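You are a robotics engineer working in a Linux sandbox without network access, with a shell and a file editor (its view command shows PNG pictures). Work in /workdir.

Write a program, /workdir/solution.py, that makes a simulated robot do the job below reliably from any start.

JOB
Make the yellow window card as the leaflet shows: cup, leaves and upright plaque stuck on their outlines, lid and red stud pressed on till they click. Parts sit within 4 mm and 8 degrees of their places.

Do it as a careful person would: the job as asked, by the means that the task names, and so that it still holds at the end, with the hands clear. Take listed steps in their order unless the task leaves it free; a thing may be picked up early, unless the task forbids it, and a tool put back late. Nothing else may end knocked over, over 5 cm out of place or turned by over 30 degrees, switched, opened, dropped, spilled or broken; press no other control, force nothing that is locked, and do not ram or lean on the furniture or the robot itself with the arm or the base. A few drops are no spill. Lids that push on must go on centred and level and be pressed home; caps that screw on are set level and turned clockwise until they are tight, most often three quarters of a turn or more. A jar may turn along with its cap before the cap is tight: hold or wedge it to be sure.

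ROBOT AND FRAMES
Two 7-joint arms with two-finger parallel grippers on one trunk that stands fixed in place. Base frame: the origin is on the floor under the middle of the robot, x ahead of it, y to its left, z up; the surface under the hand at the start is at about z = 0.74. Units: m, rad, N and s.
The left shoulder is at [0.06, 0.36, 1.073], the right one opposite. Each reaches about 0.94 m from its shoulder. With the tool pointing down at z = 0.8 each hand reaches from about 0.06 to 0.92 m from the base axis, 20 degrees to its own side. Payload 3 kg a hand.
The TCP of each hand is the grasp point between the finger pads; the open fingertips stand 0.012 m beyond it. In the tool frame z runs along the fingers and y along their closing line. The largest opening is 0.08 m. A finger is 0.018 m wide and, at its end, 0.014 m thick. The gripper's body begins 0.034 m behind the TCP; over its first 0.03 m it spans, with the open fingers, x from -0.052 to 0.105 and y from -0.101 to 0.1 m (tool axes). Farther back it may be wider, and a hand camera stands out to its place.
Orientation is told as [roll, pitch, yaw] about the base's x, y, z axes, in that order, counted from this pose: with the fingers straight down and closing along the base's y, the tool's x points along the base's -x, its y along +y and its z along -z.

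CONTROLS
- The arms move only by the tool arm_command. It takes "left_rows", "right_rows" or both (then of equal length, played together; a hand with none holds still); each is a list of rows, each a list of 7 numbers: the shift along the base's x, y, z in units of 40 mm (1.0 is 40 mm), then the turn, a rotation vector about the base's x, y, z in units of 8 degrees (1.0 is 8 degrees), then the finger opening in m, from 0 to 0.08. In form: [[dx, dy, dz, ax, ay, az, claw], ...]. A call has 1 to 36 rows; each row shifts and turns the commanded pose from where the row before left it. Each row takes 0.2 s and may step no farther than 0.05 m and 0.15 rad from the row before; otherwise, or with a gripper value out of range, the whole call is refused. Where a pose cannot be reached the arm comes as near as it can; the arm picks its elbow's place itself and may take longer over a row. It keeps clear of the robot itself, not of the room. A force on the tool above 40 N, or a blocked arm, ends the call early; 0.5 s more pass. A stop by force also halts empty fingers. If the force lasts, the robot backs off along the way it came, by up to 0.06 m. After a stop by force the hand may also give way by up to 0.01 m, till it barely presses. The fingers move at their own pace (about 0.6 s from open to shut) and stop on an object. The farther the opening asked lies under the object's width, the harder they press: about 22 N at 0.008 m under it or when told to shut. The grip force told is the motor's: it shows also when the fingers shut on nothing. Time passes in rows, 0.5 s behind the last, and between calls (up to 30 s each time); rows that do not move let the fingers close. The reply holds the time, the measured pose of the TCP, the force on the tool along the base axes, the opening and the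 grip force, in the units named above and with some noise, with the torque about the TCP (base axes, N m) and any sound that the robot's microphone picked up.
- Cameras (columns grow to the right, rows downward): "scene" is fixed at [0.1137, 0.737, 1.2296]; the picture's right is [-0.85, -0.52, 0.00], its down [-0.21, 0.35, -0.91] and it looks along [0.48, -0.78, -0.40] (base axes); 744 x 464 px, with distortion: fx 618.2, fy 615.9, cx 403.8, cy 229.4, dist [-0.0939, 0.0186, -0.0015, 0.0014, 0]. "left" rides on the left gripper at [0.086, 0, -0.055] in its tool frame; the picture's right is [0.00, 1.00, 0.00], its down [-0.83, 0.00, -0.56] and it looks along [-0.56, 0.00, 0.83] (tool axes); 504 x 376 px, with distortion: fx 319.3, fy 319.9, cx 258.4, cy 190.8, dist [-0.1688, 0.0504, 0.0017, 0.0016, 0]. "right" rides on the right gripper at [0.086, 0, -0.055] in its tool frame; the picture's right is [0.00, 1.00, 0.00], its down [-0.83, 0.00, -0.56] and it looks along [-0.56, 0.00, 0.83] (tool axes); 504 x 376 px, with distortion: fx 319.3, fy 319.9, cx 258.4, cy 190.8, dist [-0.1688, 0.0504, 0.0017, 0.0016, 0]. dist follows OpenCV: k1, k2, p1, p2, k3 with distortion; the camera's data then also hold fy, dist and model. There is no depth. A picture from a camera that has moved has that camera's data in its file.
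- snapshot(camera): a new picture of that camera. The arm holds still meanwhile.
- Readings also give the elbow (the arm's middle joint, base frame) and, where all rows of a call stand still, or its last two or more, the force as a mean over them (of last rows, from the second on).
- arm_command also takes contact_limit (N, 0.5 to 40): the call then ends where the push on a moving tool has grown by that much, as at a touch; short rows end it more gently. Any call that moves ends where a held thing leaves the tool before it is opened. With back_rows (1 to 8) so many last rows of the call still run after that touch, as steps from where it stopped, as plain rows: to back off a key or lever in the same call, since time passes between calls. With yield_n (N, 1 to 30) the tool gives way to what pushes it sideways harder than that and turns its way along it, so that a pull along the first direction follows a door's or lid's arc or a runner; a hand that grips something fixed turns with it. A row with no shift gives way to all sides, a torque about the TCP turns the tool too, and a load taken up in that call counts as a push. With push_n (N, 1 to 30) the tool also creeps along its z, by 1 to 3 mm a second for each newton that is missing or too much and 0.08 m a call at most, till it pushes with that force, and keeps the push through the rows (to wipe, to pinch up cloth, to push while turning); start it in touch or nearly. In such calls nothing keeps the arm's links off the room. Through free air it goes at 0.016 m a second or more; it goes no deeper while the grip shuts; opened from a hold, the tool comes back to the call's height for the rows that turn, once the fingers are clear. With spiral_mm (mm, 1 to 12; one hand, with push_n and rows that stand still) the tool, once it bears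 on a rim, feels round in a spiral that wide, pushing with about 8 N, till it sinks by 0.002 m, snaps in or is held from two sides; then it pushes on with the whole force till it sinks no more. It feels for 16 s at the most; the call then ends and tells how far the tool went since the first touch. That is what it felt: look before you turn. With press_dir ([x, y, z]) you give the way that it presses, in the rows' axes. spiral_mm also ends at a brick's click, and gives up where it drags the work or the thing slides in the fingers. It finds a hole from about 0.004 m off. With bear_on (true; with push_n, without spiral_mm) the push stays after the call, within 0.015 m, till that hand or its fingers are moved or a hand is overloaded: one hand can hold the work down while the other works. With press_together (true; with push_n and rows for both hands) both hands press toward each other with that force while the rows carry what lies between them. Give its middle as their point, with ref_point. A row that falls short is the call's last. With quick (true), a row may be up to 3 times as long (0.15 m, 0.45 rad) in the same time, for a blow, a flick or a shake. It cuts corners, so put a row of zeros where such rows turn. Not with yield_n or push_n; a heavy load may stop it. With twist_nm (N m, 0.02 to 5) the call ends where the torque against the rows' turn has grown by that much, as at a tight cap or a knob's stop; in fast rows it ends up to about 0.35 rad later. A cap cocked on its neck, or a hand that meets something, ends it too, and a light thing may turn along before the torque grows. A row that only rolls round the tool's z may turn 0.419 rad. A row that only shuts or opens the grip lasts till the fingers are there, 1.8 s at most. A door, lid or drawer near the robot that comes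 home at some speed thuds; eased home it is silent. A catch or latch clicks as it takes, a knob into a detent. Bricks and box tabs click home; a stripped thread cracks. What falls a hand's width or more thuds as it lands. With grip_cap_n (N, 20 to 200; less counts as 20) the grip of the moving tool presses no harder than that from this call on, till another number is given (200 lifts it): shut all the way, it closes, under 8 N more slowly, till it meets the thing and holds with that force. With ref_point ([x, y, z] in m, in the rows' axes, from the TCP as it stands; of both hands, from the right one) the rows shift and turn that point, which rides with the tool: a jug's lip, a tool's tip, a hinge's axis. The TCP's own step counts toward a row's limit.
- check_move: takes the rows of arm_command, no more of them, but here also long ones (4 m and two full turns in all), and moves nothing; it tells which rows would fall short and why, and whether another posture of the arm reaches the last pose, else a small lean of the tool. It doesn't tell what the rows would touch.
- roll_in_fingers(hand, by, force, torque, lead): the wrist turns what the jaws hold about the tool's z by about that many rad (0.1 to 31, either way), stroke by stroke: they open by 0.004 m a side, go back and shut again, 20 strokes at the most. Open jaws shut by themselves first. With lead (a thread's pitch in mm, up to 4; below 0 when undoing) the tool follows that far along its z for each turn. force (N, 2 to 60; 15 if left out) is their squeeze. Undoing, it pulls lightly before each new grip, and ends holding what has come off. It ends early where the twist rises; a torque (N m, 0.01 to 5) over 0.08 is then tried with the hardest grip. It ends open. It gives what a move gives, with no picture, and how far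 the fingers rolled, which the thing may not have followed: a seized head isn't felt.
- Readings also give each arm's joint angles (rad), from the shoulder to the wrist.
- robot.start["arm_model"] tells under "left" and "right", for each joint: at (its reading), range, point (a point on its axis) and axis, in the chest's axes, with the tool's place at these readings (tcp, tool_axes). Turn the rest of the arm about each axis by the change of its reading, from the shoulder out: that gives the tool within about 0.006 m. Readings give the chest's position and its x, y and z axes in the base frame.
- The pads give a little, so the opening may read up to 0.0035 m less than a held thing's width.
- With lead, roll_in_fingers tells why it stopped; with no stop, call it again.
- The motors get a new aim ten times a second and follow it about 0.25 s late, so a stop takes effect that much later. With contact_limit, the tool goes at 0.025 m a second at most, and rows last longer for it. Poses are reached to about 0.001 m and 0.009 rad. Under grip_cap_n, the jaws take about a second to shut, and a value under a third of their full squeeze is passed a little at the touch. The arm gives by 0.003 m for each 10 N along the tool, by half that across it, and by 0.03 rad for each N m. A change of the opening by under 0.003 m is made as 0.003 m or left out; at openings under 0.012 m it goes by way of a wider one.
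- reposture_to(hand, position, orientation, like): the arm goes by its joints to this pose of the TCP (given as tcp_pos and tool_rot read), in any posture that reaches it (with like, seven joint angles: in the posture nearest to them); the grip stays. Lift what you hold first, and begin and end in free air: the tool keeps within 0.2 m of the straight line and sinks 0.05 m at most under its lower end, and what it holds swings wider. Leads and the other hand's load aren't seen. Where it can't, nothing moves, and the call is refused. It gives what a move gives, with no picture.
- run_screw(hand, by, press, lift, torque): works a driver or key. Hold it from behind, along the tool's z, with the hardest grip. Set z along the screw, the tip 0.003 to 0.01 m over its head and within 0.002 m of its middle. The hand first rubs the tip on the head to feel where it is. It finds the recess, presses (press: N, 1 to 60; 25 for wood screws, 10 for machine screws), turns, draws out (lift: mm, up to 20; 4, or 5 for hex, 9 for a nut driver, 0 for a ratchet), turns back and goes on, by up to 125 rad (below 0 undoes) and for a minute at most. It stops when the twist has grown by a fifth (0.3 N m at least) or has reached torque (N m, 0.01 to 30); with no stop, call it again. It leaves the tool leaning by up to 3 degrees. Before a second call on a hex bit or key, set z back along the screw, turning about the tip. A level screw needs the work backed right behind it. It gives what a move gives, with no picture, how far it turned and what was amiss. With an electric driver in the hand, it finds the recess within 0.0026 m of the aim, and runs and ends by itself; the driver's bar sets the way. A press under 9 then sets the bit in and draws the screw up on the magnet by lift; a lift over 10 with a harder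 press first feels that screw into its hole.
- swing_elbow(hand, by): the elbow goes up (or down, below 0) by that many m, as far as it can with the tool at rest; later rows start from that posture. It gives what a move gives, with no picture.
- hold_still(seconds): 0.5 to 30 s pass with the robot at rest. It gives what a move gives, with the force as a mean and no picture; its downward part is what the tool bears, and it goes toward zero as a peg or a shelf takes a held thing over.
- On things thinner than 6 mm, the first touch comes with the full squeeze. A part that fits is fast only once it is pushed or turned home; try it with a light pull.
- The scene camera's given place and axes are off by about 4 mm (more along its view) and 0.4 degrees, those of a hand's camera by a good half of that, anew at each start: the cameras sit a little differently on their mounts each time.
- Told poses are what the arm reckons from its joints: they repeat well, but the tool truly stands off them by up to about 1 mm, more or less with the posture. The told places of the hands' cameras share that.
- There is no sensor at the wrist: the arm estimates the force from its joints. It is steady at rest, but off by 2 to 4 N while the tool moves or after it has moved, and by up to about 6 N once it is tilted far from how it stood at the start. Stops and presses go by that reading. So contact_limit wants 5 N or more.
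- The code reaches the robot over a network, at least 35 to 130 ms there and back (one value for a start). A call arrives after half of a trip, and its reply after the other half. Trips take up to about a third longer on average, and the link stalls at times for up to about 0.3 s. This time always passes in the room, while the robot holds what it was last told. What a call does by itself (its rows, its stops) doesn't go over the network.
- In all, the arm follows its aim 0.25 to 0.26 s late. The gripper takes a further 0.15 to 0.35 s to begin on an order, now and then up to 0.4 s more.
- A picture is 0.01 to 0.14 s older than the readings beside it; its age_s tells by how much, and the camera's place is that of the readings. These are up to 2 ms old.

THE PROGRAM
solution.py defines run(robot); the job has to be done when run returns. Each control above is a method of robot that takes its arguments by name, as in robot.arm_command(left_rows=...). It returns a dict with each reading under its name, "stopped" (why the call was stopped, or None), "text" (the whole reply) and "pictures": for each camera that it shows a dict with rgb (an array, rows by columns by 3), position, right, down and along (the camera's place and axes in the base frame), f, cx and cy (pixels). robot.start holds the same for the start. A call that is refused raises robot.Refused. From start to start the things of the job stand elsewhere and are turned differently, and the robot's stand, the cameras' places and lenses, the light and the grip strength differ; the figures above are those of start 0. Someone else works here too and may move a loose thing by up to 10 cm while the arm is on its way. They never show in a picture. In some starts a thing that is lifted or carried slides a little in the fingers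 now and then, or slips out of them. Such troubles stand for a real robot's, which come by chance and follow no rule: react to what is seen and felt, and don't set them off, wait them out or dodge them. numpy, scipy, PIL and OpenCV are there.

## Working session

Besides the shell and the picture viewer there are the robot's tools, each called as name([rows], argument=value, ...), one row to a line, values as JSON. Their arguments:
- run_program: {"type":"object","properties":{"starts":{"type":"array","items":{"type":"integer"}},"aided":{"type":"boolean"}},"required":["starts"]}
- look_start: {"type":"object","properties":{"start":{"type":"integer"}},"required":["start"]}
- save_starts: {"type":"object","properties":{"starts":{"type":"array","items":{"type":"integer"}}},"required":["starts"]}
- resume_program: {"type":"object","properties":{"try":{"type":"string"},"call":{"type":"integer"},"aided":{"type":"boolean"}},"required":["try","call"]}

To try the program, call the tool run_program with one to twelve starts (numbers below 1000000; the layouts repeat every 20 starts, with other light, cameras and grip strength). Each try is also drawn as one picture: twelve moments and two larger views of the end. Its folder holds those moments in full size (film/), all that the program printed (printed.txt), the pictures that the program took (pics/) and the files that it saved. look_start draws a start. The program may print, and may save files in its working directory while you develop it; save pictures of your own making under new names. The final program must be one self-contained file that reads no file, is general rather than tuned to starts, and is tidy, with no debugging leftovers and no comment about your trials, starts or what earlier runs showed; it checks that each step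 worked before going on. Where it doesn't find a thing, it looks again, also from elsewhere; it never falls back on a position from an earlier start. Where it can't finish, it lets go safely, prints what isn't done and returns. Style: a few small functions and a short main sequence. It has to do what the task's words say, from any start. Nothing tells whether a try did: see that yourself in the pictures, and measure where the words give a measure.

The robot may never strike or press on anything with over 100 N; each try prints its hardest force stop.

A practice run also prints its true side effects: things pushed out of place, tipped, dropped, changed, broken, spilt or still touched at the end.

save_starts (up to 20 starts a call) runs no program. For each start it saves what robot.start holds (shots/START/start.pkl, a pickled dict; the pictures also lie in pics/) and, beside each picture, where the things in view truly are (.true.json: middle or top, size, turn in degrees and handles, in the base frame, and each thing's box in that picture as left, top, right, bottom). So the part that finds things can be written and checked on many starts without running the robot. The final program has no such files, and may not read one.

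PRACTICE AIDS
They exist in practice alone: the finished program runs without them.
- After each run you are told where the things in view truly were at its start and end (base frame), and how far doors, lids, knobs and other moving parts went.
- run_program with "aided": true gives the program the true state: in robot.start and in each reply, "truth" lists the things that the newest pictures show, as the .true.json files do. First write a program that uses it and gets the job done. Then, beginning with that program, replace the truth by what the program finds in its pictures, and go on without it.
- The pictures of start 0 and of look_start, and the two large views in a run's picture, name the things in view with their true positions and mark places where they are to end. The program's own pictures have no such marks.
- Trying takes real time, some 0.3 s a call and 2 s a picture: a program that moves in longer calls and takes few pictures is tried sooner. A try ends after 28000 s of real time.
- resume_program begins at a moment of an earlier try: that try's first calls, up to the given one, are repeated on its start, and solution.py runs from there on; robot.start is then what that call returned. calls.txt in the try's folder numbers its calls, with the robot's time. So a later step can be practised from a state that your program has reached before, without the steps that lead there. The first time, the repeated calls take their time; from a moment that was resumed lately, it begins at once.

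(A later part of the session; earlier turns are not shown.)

run_program(starts=[355,344,345,346,347,348,349,350,351,352], aided=true)

```text
start 355: the program ran to its end; ended at 1297 s after 762 calls; force stops 0; side effects: none; picture: runs/063_start355/film.png
truly, at the start (base frame, m): yellow window card middle [0.713, 0.079, 0.754], turned 38.0 degrees; shaker cup middle [0.756, 0.252, 0.76], turned -105.0 degrees; gold shaker bead middle [0.845, 0.223, 0.754], turned 159.0 degrees; gold shaker bead middle [0.726, 0.371, 0.754], turned 9.0 degrees; gold shaker bead middle [0.871, 0.026, 0.744], turned -65.0 degrees; stick-on leaf middle [0.78, -0.185, 0.761], turned -90.0 degrees; stick-on leaf middle [0.78, -0.255, 0.761], turned -90.0 degrees; stick-on plaque middle [0.7, -0.22, 0.761], turned -90.0 degrees; shaker lid middle [0.585, 0.16, 0.755], turned 180.0 degrees; red press stud middle [0.603, -0.243, 0.755], turned -40.0 degrees; yellow window card cover middle [0.641, 0.011, 0.76], turned to 11.0 degrees (shut 180.0, open 0.0); pink project board middle [0.69, 0.015, 0.749], turned -90.0 degrees
truly, at the end (base frame, m): yellow window card middle [0.624, 0.076, 0.754], turned -89.0 degrees; shaker cup middle [0.656, 0.076, 0.759], turned 124.0 degrees; gold shaker bead middle [0.662, 0.087, 0.759], turned 21.0 degrees; gold shaker bead middle [0.664, 0.072, 0.759], turned -117.0 degrees; gold shaker bead middle [0.646, 0.084, 0.759], turned -145.0 degrees; stick-on leaf middle [0.599, 0.092, 0.756], turned -124.0 degrees; stick-on leaf middle [0.592, 0.062, 0.756], turned -53.0 degrees; stick-on plaque middle [0.563, 0.075, 0.756], turned -89.0 degrees; shaker lid middle [0.655, 0.076, 0.766], turned 50.0 degrees; red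 press stud middle [0.605, 0.038, 0.758], turned 72.0 degrees; yellow window card cover middle [0.616, 0.076, 0.753], turned to 179.7 degrees (shut 180.0, open 0.0)
truly, parts that move: yellow window card cover turns from 180 (shut) to 0 (open) degrees: 11 at the start, 10.7 to 180.1 on the way, 179.7 at the end
The card is made.

start 344: the program ran to its end; ended at 426 s after 305 calls; force stops 0; side effects: none; picture: runs/063_start344/film.png
truly, at the start (base frame, m): yellow window card middle [0.627, -0.004, 0.754], turned -179.0 degrees; shaker cup middle [0.796, 0.257, 0.758], turned -56.0 degrees; gold shaker bead middle [0.504, 0.15, 0.754], turned -20.0 degrees; gold shaker bead middle [0.531, -0.086, 0.754], turned -65.0 degrees; gold shaker bead middle [0.524, 0.014, 0.754], turned 69.0 degrees; stick-on leaf middle [0.73, -0.235, 0.761], turned -90.0 degrees; stick-on leaf middle [0.73, -0.305, 0.761], turned -90.0 degrees; stick-on plaque middle [0.65, -0.27, 0.761], turned -90.0 degrees; shaker lid middle [0.724, 0.356, 0.755], turned 121.0 degrees; red press stud middle [0.707, -0.387, 0.755], turned -74.0 degrees; pink project board middle [0.64, -0.035, 0.749], turned -90.0 degrees; yellow window card cover middle [0.726, 0.007, 0.76], turned to 11.0 degrees (shut 180.0, open 0.0)
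truly, at the end (base frame, m): yellow window card middle [0.647, -0.057, 0.754], turned -160.0 degrees; shaker cup middle [0.658, -0.086, 0.759], turned -56.0 degrees; gold shaker bead middle [0.665, -0.081, 0.759], turned -19.0 degrees; gold shaker bead middle [0.652, -0.074, 0.762], turned -124.0 degrees; gold shaker bead middle [0.647, -0.09, 0.759], turned 68.0 degrees; stick-on leaf middle [0.73, -0.235, 0.761], turned -90.0 degrees; stick-on leaf middle [0.73, -0.305, 0.761], turned -90.0 degrees; stick-on plaque middle [0.65, -0.27, 0.761], turned -90.0 degrees; shaker lid middle [0.658, -0.086, 0.767], turned 126.0 degrees; red press stud middle [0.707, -0.387, 0.755], turned -74.0 degrees
truly, parts that move: yellow window card cover turns from 180 (shut) to 0 (open) degrees: 11 at the start, 9.9 to 11 on the way, 10.1 at the end
Not done: lid, fold, stud, first leaf, second leaf, plaque (the lid does not click).

start 345: the program ran to its end; ended at 788 s after 579 calls; force stops 0; side effects: none; picture: runs/063_start345/film.png
truly, at the start (base frame, m): yellow window card middle [0.713, 0.065, 0.754], turned -107.0 degrees; shaker cup middle [0.559, 0.142, 0.758], turned 95.0 degrees; gold shaker bead middle [0.676, 0.322, 0.754], turned -46.0 degrees; gold shaker bead middle [0.604, 0.231, 0.754], turned -7.0 degrees; gold shaker bead middle [0.727, 0.431, 0.754], turned 29.0 degrees; stick-on leaf middle [0.78, -0.135, 0.761], turned -90.0 degrees; stick-on leaf middle [0.78, -0.205, 0.761], turned -90.0 degrees; stick-on plaque middle [0.7, -0.17, 0.761], turned -90.0 degrees; shaker lid middle [0.755, 0.281, 0.757], turned -90.0 degrees; red press stud middle [0.785, -0.287, 0.755], turned 100.0 degrees; yellow window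 card cover middle [0.734, 0.163, 0.76], turned to 11.0 degrees (shut 180.0, open 0.0); pink project board middle [0.69, 0.065, 0.749], turned -90.0 degrees
truly, at the end (base frame, m): yellow window card middle [0.723, -0.014, 0.754], turned -112.0 degrees; shaker cup middle [0.751, -0.025, 0.76], turned 94.0 degrees; gold shaker bead middle [0.756, -0.039, 0.762], turned 19.0 degrees; gold shaker bead middle [0.755, -0.025, 0.759], turned 18.0 degrees; stick-on leaf middle [0.78, -0.135, 0.761], turned -90.0 degrees; stick-on leaf middle [0.78, -0.205, 0.761], turned -90.0 degrees; stick-on plaque middle [0.7, -0.17, 0.761], turned -90.0 degrees; shaker lid middle [0.751, -0.025, 0.767], turned 5.0 degrees; red press stud middle [0.62, -0.185, 0.755], turned 100.0 degrees
truly, parts that move: yellow window card cover turns from 180 (shut) to 0 (open) degrees: 11 at the start, 10.8 to 11 on the way, 10.8 at the end
Not done: fold, stud, first leaf, second leaf, plaque (the card cannot be moved).

start 346: the program ran to its end; ended at 815 s after 518 calls; force stops 0; side effects: none; picture: runs/063_start346/film.png
truly, at the start (base frame, m): yellow window card middle [0.72, -0.135, 0.754], turned -90.0 degrees; shaker cup middle [0.57, 0.109, 0.758], turned 20.0 degrees; gold shaker bead middle [0.636, 0.131, 0.754], turned -84.0 degrees; gold shaker bead middle [0.588, -0.069, 0.754], turned -112.0 degrees; gold shaker bead middle [0.617, -0.102, 0.754], turned 75.0 degrees; stick-on leaf middle [0.78, -0.285, 0.761], turned -90.0 degrees; stick-on leaf middle [0.78, -0.355, 0.761], turned -90.0 degrees; stick-on plaque middle [0.7, -0.32, 0.761], turned -90.0 degrees; shaker lid middle [0.798, 0.078, 0.756], turned 171.0 degrees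; red press stud middle [0.749, -0.211, 0.755], turned -138.0 degrees
truly, at the end (base frame, m): yellow window card middle [0.625, -0.041, 0.754], turned -90.0 degrees; shaker cup middle [0.656, -0.041, 0.759], turned 20.0 degrees; gold shaker bead middle [0.657, -0.031, 0.759], turned -82.0 degrees; gold shaker bead middle [0.658, -0.053, 0.759], turned -103.0 degrees; gold shaker bead middle [0.644, -0.043, 0.759], turned 63.0 degrees; stick-on leaf middle [0.594, -0.054, 0.756], turned 125.0 degrees; stick-on leaf middle [0.598, -0.024, 0.756], turned -125.0 degrees; stick-on plaque middle [0.563, -0.04, 0.756], turned -90.0 degrees; shaker lid middle [0.656, -0.041, 0.765], turned 51.0 degrees; red press stud middle [0.605, -0.078, 0.758], turned -13.0 degrees
truly, parts that move: yellow window card cover turns from 180 (shut) to 0 (open) degrees: 11 at the start, 10.9 to 180.1 on the way, 179.7 at the end
The card is made.

start 347: the program ran to its end; ended at 438 s after 308 calls; force stops 1, the hardest at 42 N; side effects: none; picture: runs/063_start347/film.png
truly, at the start (base frame, m): yellow window card middle [0.546, 0.185, 0.755], turned -171.0 degrees; shaker cup middle [0.495, 0.318, 0.758], turned 45.0 degrees; gold shaker bead middle [0.419, 0.092, 0.754], turned -84.0 degrees; gold shaker bead middle [0.539, 0.442, 0.754], turned 131.0 degrees; gold shaker bead middle [0.671, 0.315, 0.754], turned 45.0 degrees; stick-on leaf middle [0.63, -0.135, 0.761], turned -90.0 degrees; stick-on leaf middle [0.63, -0.205, 0.761], turned -90.0 degrees; stick-on plaque middle [0.55, -0.17, 0.761], turned -90.0 degrees; shaker lid middle [0.64, 0.411, 0.755], turned 122.0 degrees; red press stud middle [0.713, -0.256, 0.745],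 turned -75.0 degrees; pink project board middle [0.54, 0.065, 0.749], turned -90.0 degrees; yellow window card cover middle [0.642, 0.209, 0.762], turned to 11.0 degrees (shut 180.0, open 0.0); window card leaflet middle [0.875, -0.014, 0.873], turned -94.0 degrees
truly, at the end (base frame, m): yellow window card middle [0.561, -0.072, 0.758], turned -62.0 degrees; shaker cup middle [0.588, -0.059, 0.764], turned 153.0 degrees; gold shaker bead middle [0.598, -0.06, 0.764], turned 25.0 degrees; gold shaker bead middle [0.582, -0.068, 0.764], turned -124.0 degrees; gold shaker bead middle [0.583, -0.051, 0.762], turned -172.0 degrees; stick-on leaf middle [0.63, -0.135, 0.761], turned -90.0 degrees; stick-on leaf middle [0.63, -0.205, 0.761], turned -90.0 degrees; stick-on plaque middle [0.55, -0.17, 0.761], turned -90.0 degrees; shaker lid middle [0.588, -0.059, 0.769], turned -133.0 degrees; red press stud middle [0.471, -0.184, 0.755], turned -75.0 degrees; pink project board middle [0.54, 0.065, 0.749], turned -90.0 degrees; yellow window card cover middle [0.519, -0.01, 0.795], turned to 65.7 degrees (shut 180.0, open 0.0)
truly, parts that move: yellow window card cover turns from 180 (shut) to 0 (open) degrees: 11 at the start, 9.8 to 149.9 on the way, 65.7 at the end
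Not done: fold, stud, first leaf, second leaf, plaque (the right hand cannot get where it has to go).

start 348: the program ran to its end; ended at 670 s after 448 calls; force stops 0; side effects: none; picture: runs/063_start348/film.png
truly, at the start (base frame, m): yellow window card middle [0.562, -0.042, 0.754], turned 167.0 degrees; shaker cup middle [0.52, 0.113, 0.758], turned -131.0 degrees; gold shaker bead middle [0.536, 0.289, 0.754], turned 139.0 degrees; gold shaker bead middle [0.646, 0.089, 0.754], turned 58.0 degrees; gold shaker bead middle [0.736, 0.323, 0.754], turned -89.0 degrees; stick-on leaf middle [0.68, -0.235, 0.761], turned -90.0 degrees; stick-on leaf middle [0.68, -0.305, 0.761], turned -90.0 degrees; stick-on plaque middle [0.6, -0.27, 0.761], turned -90.0 degrees; shaker lid middle [0.614, 0.336, 0.755], turned -104.0 degrees; red press stud middle [0.566, -0.207, 0.755], turned 137.0 degrees; yellow window card cover middle [0.661, -0.057, 0.76], turned to 11.0 degrees (shut 180.0, open 0.0); window card leaflet middle [0.888, 0.047, 0.873], turned -97.0 degrees; pink project board middle [0.59, -0.035, 0.749], turned -90.0 degrees
truly, at the end (base frame, m): yellow window card middle [0.624, -0.041, 0.754], turned -88.0 degrees; shaker cup middle [0.653, -0.04, 0.76], turned -31.0 degrees; gold shaker bead middle [0.655, -0.049, 0.759], turned -118.0 degrees; gold shaker bead middle [0.656, -0.028, 0.759], turned 161.0 degrees; gold shaker bead middle [0.642, -0.038, 0.759], turned 24.0 degrees; stick-on leaf middle [0.592, -0.056, 0.756], turned 127.0 degrees; stick-on leaf middle [0.598, -0.025, 0.756], turned -118.0 degrees; stick-on plaque middle [0.562, -0.042, 0.756], turned -88.0 degrees; shaker lid middle [0.653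, -0.04, 0.765], turned -86.0 degrees; red press stud middle [0.605, -0.079, 0.758], turned -127.0 degrees
truly, parts that move: yellow window card cover turns from 180 (shut) to 0 (open) degrees: 11 at the start, 11 to 180.1 on the way, 179.7 at the end
The card is made.

start 349: the program ran to its end; ended at 622 s after 423 calls; force stops 0; side effects: none; picture: runs/063_start349/film.png
truly, at the start (base frame, m): yellow window card middle [0.659, 0.021, 0.754], turned 99.0 degrees; shaker cup middle [0.688, 0.387, 0.758], turned 73.0 degrees; gold shaker bead middle [0.682, 0.163, 0.754], turned -54.0 degrees; gold shaker bead middle [0.629, 0.391, 0.754], turned 101.0 degrees; gold shaker bead middle [0.556, 0.388, 0.754], turned 138.0 degrees; stick-on leaf middle [0.68, -0.185, 0.761], turned -90.0 degrees; stick-on leaf middle [0.68, -0.255, 0.761], turned -90.0 degrees; stick-on plaque middle [0.6, -0.22, 0.761], turned -90.0 degrees; shaker lid middle [0.486, 0.168, 0.755], turned 123.0 degrees; red press stud middle [0.478, 0.072, 0.755], turned -58.0 degrees; yellow window card cover middle [0.683, -0.075, 0.76], turned to 11.0 degrees (shut 180.0, open 0.0); pink project board middle [0.59, 0.015, 0.749], turned -90.0 degrees; window card leaflet middle [0.893, 0.06, 0.873], turned -83.0 degrees
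truly, at the end (base frame, m): yellow window card middle [0.624, -0.036, 0.754], turned -89.0 degrees; shaker cup middle [0.655, -0.035, 0.759], turned -115.0 degrees; gold shaker bead middle [0.654, -0.048, 0.759], turned 121.0 degrees; gold shaker bead middle [0.664, -0.035, 0.759], turned -93.0 degrees; gold shaker bead middle [0.653, -0.023, 0.759], turned -51.0 degrees; stick-on leaf middle [0.598, -0.019, 0.756], turned -123.0 degrees; stick-on leaf middle [0.593, -0.051, 0.756], turned -54.0 degrees; stick-on plaque middle [0.562, -0.038, 0.756], turned -89.0 degrees; shaker lid middle [0.654, -0.035, 0.766], turned -67.0 degrees; red press stud middle [0.605, -0.074, 0.758], turned 30.0 degrees
truly, parts that move: yellow window card cover turns from 180 (shut) to 0 (open) degrees: 11 at the start, 11 to 180.1 on the way, 179.7 at the end
The card is made.

start 350: the program ran to its end; ended at 736 s after 469 calls; force stops 0; side effects: none; picture: runs/063_start350/film.png
truly, at the start (base frame, m): yellow window card middle [0.698, -0.067, 0.754], turned -116.0 degrees; shaker cup middle [0.54, 0.175, 0.758], turned -106.0 degrees; gold shaker bead middle [0.6, 0.06, 0.754], turned -36.0 degrees; gold shaker bead middle [0.682, 0.265, 0.754], turned -131.0 degrees; gold shaker bead middle [0.737, 0.162, 0.754], turned 37.0 degrees; stick-on leaf middle [0.78, -0.185, 0.761], turned -90.0 degrees; stick-on leaf middle [0.78, -0.255, 0.761], turned -90.0 degrees; stick-on plaque middle [0.7, -0.22, 0.761], turned -90.0 degrees; shaker lid middle [0.821, 0.219, 0.755], turned 81.0 degrees; red press stud middle [0.843, -0.124, 0.755], turned -78.0 degrees; pink project board middle [0.69, 0.015, 0.749], turned -90.0 degrees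; yellow window card cover middle [0.734, 0.025, 0.76], turned to 11.0 degrees (shut 180.0, open 0.0)
truly, at the end (base frame, m): yellow window card middle [0.625, -0.043, 0.754], turned -89.0 degrees; shaker cup middle [0.657, -0.044, 0.759], turned -105.0 degrees; gold shaker bead middle [0.667, -0.047, 0.759], turned 1.0 degrees; gold shaker bead middle [0.649, -0.053, 0.759], turned -112.0 degrees; gold shaker bead middle [0.654, -0.035, 0.759], turned 52.0 degrees; stick-on leaf middle [0.6, -0.026, 0.756], turned -124.0 degrees; stick-on leaf middle [0.592, -0.056, 0.756], turned 125.0 degrees; stick-on plaque middle [0.565, -0.044, 0.756], turned -90.0 degrees; shaker lid middle [0.657, -0.044, 0.765], turned 51.0 degrees; red press stud middle [0.606, -0.08, 0.758], turned -9.0 degrees
truly, parts that move: yellow window card cover turns from 180 (shut) to 0 (open) degrees: 11 at the start, 11 to 180.1 on the way, 179.7 at the end
The card is made.

start 351: the program ran to its end; ended at 786 s after 479 calls; force stops 0; side effects: none; picture: runs/063_start351/film.png
truly, at the start (base frame, m): yellow window card middle [0.577, -0.082, 0.754], turned -158.0 degrees; shaker cup middle [0.692, 0.106, 0.758], turned -53.0 degrees; gold shaker bead middle [0.805, 0.28, 0.754], turned -160.0 degrees; gold shaker bead middle [0.584, 0.23, 0.754], turned 148.0 degrees; gold shaker bead middle [0.538, 0.048, 0.754], turned -154.0 degrees; stick-on leaf middle [0.78, -0.235, 0.761], turned -90.0 degrees; stick-on leaf middle [0.78, -0.305, 0.761], turned -90.0 degrees; stick-on plaque middle [0.7, -0.27, 0.761], turned -90.0 degrees; shaker lid middle [0.603, 0.317, 0.755], turned 24.0 degrees; red press stud middle [0.582, 0.065, 0.755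], turned 153.0 degrees; yellow window card cover middle [0.665, -0.037, 0.76], turned to 11.0 degrees (shut 180.0, open 0.0); pink project board middle [0.69, -0.035, 0.749], turned -90.0 degrees
truly, at the end (base frame, m): yellow window card middle [0.624, -0.036, 0.754], turned -89.0 degrees; shaker cup middle [0.655, -0.034, 0.76], turned 19.0 degrees; gold shaker bead middle [0.643, -0.031, 0.759], turned -88.0 degrees; gold shaker bead middle [0.664, -0.032, 0.759], turned -141.0 degrees; gold shaker bead middle [0.653, -0.043, 0.759], turned -85.0 degrees; stick-on leaf middle [0.593, -0.051, 0.756], turned -54.0 degrees; stick-on leaf middle [0.597, -0.019, 0.756], turned -124.0 degrees; stick-on plaque middle [0.565, -0.035, 0.756], turned -89.0 degrees; shaker lid middle [0.655, -0.034, 0.766], turned 97.0 degrees; red press stud middle [0.605, -0.073, 0.758], turned -85.0 degrees
truly, parts that move: yellow window card cover turns from 180 (shut) to 0 (open) degrees: 11 at the start, 10.5 to 180.1 on the way, 179.7 at the end
The card is made.

start 352: the program ran to its end; ended at 149 s after 100 calls; force stops 0; side effects: none; picture: runs/063_start352/film.png
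truly, at the start (base frame, m): yellow window card middle [0.67, -0.135, 0.754], turned -90.0 degrees; shaker cup middle [0.616, 0.076, 0.758], turned -79.0 degrees; gold shaker bead middle [0.684, 0.087, 0.756], turned -132.0 degrees; gold shaker bead middle [0.533, 0.176, 0.754], turned -29.0 degrees; gold shaker bead middle [0.768, -0.094, 0.754], turned 36.0 degrees; stick-on leaf middle [0.73, -0.285, 0.761], turned -90.0 degrees; stick-on leaf middle [0.73, -0.355, 0.761], turned -90.0 degrees; stick-on plaque middle [0.65, -0.32, 0.761], turned -90.0 degrees; shaker lid middle [0.771, 0.075, 0.755], turned -43.0 degrees; red press stud middle [0.568, -0.082, 0.755], turned -99.0 degrees; yellow window card cover middle [0.661, -0.036, 0.76], turned to 11.0 degrees (shut 180.0, open 0.0); pink project board middle [0.64, -0.085, 0.749], turned -90.0 degrees
truly, at the end (base frame, m): yellow window card middle [0.671, -0.135, 0.754], turned -90.0 degrees; shaker cup middle [0.701, -0.135, 0.76], turned -78.0 degrees; gold shaker bead middle [0.699, -0.128, 0.759], turned -154.0 degrees; gold shaker bead middle [0.533, 0.176, 0.754], turned -29.0 degrees; gold shaker bead middle [0.768, -0.094, 0.754], turned 36.0 degrees; stick-on leaf middle [0.73, -0.285, 0.761], turned -90.0 degrees; stick-on leaf middle [0.73, -0.355, 0.761], turned -90.0 degrees; stick-on plaque middle [0.65, -0.32, 0.761], turned -90.0 degrees; shaker lid middle [0.771, 0.075, 0.755], turned -43.0 degrees; red press stud middle [0.568, -0.082, 0.755], turned -99.0 degrees
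truly, parts that move: yellow window card cover turns from 180 (shut) to 0 (open) degrees: 11 at the start, 11 to 11.2 on the way, 11.1 at the end
Not done: beads, lid, fold, stud, first leaf, second leaf, plaque (the left hand cannot get where it has to go).
```

```bash
cd /workdir; wc -l dev/p*.py; ls; cat dev/mk.sh dev/lg.sh
```

```text
  369 dev/p1.py
  519 dev/p2.py
  268 dev/p3.py
 1156 total
dev
pics
runs
shots
solution.py
start0
#!/bin/bash
# mk.sh          -> final;  mk.sh dev [STOP step] [DROP dict] -> with logging
cd /workdir; cat dev/p1.py dev/p2.py dev/p3.py > solution.py
if [ "$1" = dev ]; then cat dev/debug.py >> solution.py; echo "STOP='$2'; DROP=dict($3)" >> solution.py; fi
python -c "import ast;ast.parse(open('solution.py').read())" && wc -l solution.py
#!/bin/bash
# lg.sh RUN from to : compact log between call numbers
awk -v a=${2:-0} -v b=${3:-9999} '$1>=a && $1<=b' /workdir/runs/$1*/log.txt | grep -v "grip_cap\|snap [lr] .*bring\|snap [lr] .*inspect" | sed -e 's/stopped in row \([0-9]*\) ([a-z]* hand): the force.*chang[a-z]*/STOP\1/' -e "s/{'contact_limit': \([0-9]*\)}/c\1/" -e 's/ tilt0//g' -e 's/-0\.0/0/g; s/\b0\.0\b/0/g' | cut -c1-${4:-170}
```

```bash
cd /workdir; cat dev/p3.py
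```

```text
# ---------------------------------------------------------------- the steps

def sits(bench, hand, kind, place, limit):
    """Where the thing lies on the card, if that is within the limit of its place and not askew."""
    period = {'leaf': 180, 'plaque': 360}.get(kind)
    for off in bench.inspect(hand, kind, place):
        if gap(off, pose()) < limit and (not period or abs(wrap(angles(off)[0], 0, period)) < 5):
            return place @ pose(*off[:2, 3])


def fetch(bench, kind, place):
    """Picks the thing up. A leaf or plaque that is wedged on the card or hidden by it is tipped out first."""
    if kind not in SPARE:
        return bench.pick(kind, place)
    for hand in bench.right, bench.left:
        with suppress(Unfinished):
            return bench.pick(kind, place, leans=(0,))
        carry_card(bench, pose(y=-0.12 * hand.sign) @ bench.card, tipper=hand)
        bench.survey()
    return bench.pick(kind, place, leans=(0,))


def stick_on(bench, kind, place, hand=None):
    """Sets a thing on its outline, unless the hand just left it there, and presses it fast."""
    for limit in np.linspace(0.0027, 0.0032, TRIES):
        if hand is None:
            hand = fetch(bench, kind, place)
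            goal = bench.bring(hand, place)
            if goal is not None:
                hand.set_down(goal)
                hand.release()
            else:
                bench.things[kind] = []
        lies = sits(bench, hand, kind, place, limit)
        if lies is not None and bench.press_on(hand, kind, lies):
            if sits(bench, hand, kind, place, limit + 0.0005) is not None:
                return lies
        hand = None
    raise Unfinished(f'the {kind} does not sit on its outline')


def stick_cup(bench):
    bench.cup = stick_on(bench, 'cup', RING)


WIPE = (28, 0), (-6, 0), (0, 30), (0, -2), (-28, 0), (6, 0), (0, -30), (0, 2)


def level_beads(bench, hand):
    """Feels the cup's rim and wipes round just over it, which tips a bead that stands on its edge."""
    rim = pose(*(bench.card @ raised(bench.cup, TOPS['cup'] + 0.012))[:3, 3], angles(hand.pose)[0])
    hand.opening = 0.0
    bench.travel(hand, raised(rim @ pose(0.028), 0.015))
    if hand.set_down(rim @ pose(0.028)):
        rim[2, 3] = hand.pose[2, 3] + 0.001
        hand.move(*(rim @ pose(x, y) for x, y in 0.001 * np.array(WIPE)), step=0.008)


def fill_cup(bench):
    """Lets each bead go below the rim, at the wall and a third of a turn from the others, so all lie flat."""
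    floor, beads = raised(bench.cup, CUP_FLOOR), []
    spots = [pose(yaw=yaw) @ pose(0.012) for yaw in AROUND]
    for _ in range(3 * TRIES):
        spot = floor @ min(spots, key=lambda s: sum((gap(s, bead) - 0.021) ** 2 for bead in beads))
        place = spot @ pose(-0.004, 0, TOPS['cup'] - CUP_FLOOR - GRIPS['bead'].tips)
        hand = bench.pick('bead', place)
        goal = bench.bring(hand, place)
        if goal is not None:
            hand.set_down(goal)
            hand.move(pose(*0.004 * (bench.card @ spot)[:2, 0], 0.001) @ hand.pose, step=0.002)
            hand.release()
        elif len(bench.inspect(hand, 'bead', floor)) > len(beads):
            level_beads(bench, hand)
        beads = bench.inspect(hand, 'bead', floor)
        if len(beads) >= 3:
            return
    raise Unfinished('the beads do not get into the cup')


def close_cup(bench):
    """Sets the lid on the cup, lets go and presses on its middle till it clicks."""
    seat = raised(bench.cup, LID_SEAT)

    def over_cup(view):
        cup, share = fit([view], LOOKS['cup'], bench.card @ raised(seat, -LID_SEAT), (3, 3, 1, 0.1, 0.5, 0.5))
        return pose(*within(bench.card, cup)[:2, 3], seat[2, 3]) if share > 0.5 else seat

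    for _ in range(TRIES):
        hand = bench.pick('lid', seat)
        goal = bench.bring(hand, seat, aim=over_cup)
        if goal is not None:
            hand.clicked = False
            hand.set_down(goal)
            hand.release()
            for off in bench.inspect(hand, 'lid', seat):
                if gap(off, pose()) < 0.005 and not hand.clicked:
                    bench.press_on(hand, 'lid', seat @ pose(*off[:2, 3]), 25)
            if hand.clicked:
                stick_on(bench, 'lid', LID, hand)
                return
    raise Unfinished('the lid does not click')


def folding_place(bench):
    """Where both hands reach the card best, with its hinge to the left."""
    x, y = bench.board.mean(1)
    return pose(np.clip(0.62, x - 0.07, x + 0.04), np.clip(-0.03, y - 0.09, y + 0.05), BOARD, yaw=-90)


def ready_stud(bench, card):
    """Sees that the stud lies where the right hand gets it while the left one holds the card shut."""
    for _ in range(TRIES):
        stud = bench.locate('stud')
        (near, far), (right, _) = bench.board
        x, y = stud[:2, 3]
        if near < x < min(far - 0.02, 0.78) and right < y < card[1, 3] - 0.13:
            return
        spot = bench.free_spot(card, (-0.26, -0.15))
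        bench.set_aside(bench.pick('stud', within(bench.card, spot)), spot)
    raise Unfinished('the stud cannot be put within reach')


def tip_out(hand):
    """Tilts the held card toward the hand's side, so that what lies loose on it slides off."""
    level = raised(hand.pose, 0.035)
    about = pose(*level[:3, 3])
    tilts = [about @ pose(roll=-roll * hand.sign) @ within(about, level) for roll in range(0, 57, 4)]
    hand.move(*tilts)
    hand.move(*tilts[::-1])


def carry_card(bench, target, tipper=None):
    """Carries the card by its lid to the target, turning it over the middle of the board."""
    hands, leans = ([tipper], (0,)) if tipper else (bench.hands, LEANS)
    for _ in range(TRIES):
        if gap(bench.card, target) < 0.02 and abs(angles(within(target, bench.card))[0]) < 8:
            return
        plans = {h: bench.plan_grasp(h, 'lid', bench.card @ LID, target @ LID, leans, True) for h in hands}
        hand = min(plans, key=lambda h: plans[h][0])
        grip, hand.opening = LID @ plans[hand][1].pose, GRIPS['lid'].opening
        bench.travel(hand, raised(bench.card @ grip, HOVER))
        if not bench.track_card(hand.look()):
            bench.find_card(hand)
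            continue
        if hand.take('lid', bench.card @ LID, plans[hand][1]):
            if tipper:
                tip_out(hand)
            goal = raised(target @ grip, 0.035)
            middle = pose(bench.board[0].mean() - 0.04, target[1, 3], goal[2, 3])
            path = [np.c_[p[:, :3], middle[:, 3]] for p in (hand.pose, goal)]
            hand.move(*path, goal, step=0.02)
            bench.card = hand.pose @ np.linalg.inv(grip)
            bench.card[2, 3] = BOARD
            if hand.holds():
                hand.set_down(target @ grip)
            hand.release()
        bench.things['cup'] = bench.things['lid'] = bench.things['bead'] = []
        stick_on(bench, 'lid', LID, hand)
    raise Unfinished('the card cannot be moved')


def on_cover(card, radius, angle, lean):
    """The left hand's pose with its fingertips' edge on the cover, that far from the hinge."""
    return card @ pose(-0.05, -0.063, 0.0013, lean=-angle) @ pose(-radius, lean=angle + lean) @ pose(-0.009, 0, 0.012)


LIFTING = ((0.096, 9, 20), (0.095, 15, 25), (0.094, 22, 30), (0.092, 30, 35), (0.09, 45, 40),
           (0.088, 60, 45), (0.088, 75, 45), (0.088, 90, 45), (0.086, 100, 45))
FOLDING = (0.078, 110, 45), (0.064, 120, 40), (0.052, 130, 34), (0.042, 140, 27)
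SHUTTING = (0.042, 150, 22), (0.042, 160, 20)


def fold_cover(bench):
    """The right hand pins the back panel while the left one swings the cover over and keeps it down."""
    left, right = bench.hands
    bench.find_card(left)
    card = bench.card
    left.opening, right.opening = 0.0, 0.08
    under = on_cover(card, 0.112, 4.5, 18)
    bench.travel(left, raised(under, 0.02))
    left.move(under, step=0.01, contact_limit=6)
    left.busy = True
    pin = card @ pose(0.042, -0.054, 0.0013, 180, 17, 3) @ pose(0.009, 0.054, 0.012)
    bench.travel(right, raised(pin, 0.012))
    right.touch(raised(pin, -0.004), 5)
    right.press(15, bear_on=True)
    left.move(on_cover(card, 0.096, 5, 18), step=0.005)
    left.move(*(on_cover(card, *at) for at in LIFTING), step=0.012)
    left.move(*(on_cover(card, *at) for at in FOLDING), step=0.005)
    right.move(card @ pose(0.005, 0, 0.015) @ within(card, right.pose),
               card @ pose(0.085, 0, 0.075) @ within(card, right.pose), step=0.02)
    left.move(*(on_cover(card, *at) for at in SHUTTING), raised(on_cover(card, 0.042, 180, 20), 0.006), step=0.004)
    bench.card_kind = 'shut card'


def is_shut(bench):
    """Whether the right hand sees the printed flower on its side of the window."""
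    bench.travel(bench.right, raised(bench.card @ POST @ pose(yaw=180, lean=12), HOVER))
    view = bench.right.look()
    if not bench.track_card(view):
        return False
    petals = carry(bench.card @ RING, circle(37, 1)[None, np.arange(-7, 8), 0, :3])
    return np.mean(sample(view.tone['yellow'], view.pixels(petals)) < 0) > 0.6


def press_stud(bench):
    """The right hand presses the stud home, leaning away from the left one, which then lets go."""
    for _ in range(TRIES):
        ready_stud(bench, folding_place(bench))
        hand = bench.pick('stud', POST, (12,))
        hand.clicked = False
        goal = bench.bring(hand, POST, turns=(180,))
        if goal is not None:
            hand.set_down(raised(goal, 0.002))
            if hand.holds() and not hand.clicked:
                hand.move(raised(hand.pose, -0.02), step=0.002, contact_limit=25)
            hand.release()
        if sits(bench, hand, 'stud', POST, 0.004) is not None and hand.clicked:
            bench.left.lift(0.04)
            bench.left.busy = False
            return
    raise Unfinished('the stud does not click')


def shut_card(bench):
    target = folding_place(bench)
    for _ in range(3):
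        ready_stud(bench, target)
        carry_card(bench, target)
        fold_cover(bench)
        if is_shut(bench):
            return
        bench.left.lift(0.12)
        bench.left.busy, bench.card_kind = False, 'card'
        bench.find_card(bench.right)
    raise Unfinished('the cover does not fold shut')


STEPS = {'cup': stick_cup, 'beads': fill_cup, 'lid': close_cup, 'fold': shut_card, 'stud': press_stud,
         'first leaf': lambda bench: stick_on(bench, 'leaf', LEAVES[0]),
         'second leaf': lambda bench: stick_on(bench, 'leaf', LEAVES[1]),
         'plaque': lambda bench: stick_on(bench, 'plaque', PLAQUE)}


def clear_away(bench):
    """Sets down what a hand still holds and takes both hands back."""
    for hand in bench.hands[::-1]:
        if hand.holds():
            hand.move(raised(hand.pose, TABLE - hand.pose[2, 3]), step=0.004, contact_limit=6)
            hand.release()
        hand.lift(0.03)
    for hand in bench.hands:
        bench.travel(hand, hand.home)


def run(robot):
    bench, to_do = Bench(robot), list(STEPS)
    try:
        for name, step in STEPS.items():
            step(bench)
            to_do.remove(name)
        print('The card is made.')
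    except (Unfinished, robot.Refused) as trouble:
        print(f'Not done: {", ".join(to_do)} ({trouble}).')
    with suppress(Unfinished, robot.Refused):
        clear_away(bench)
```

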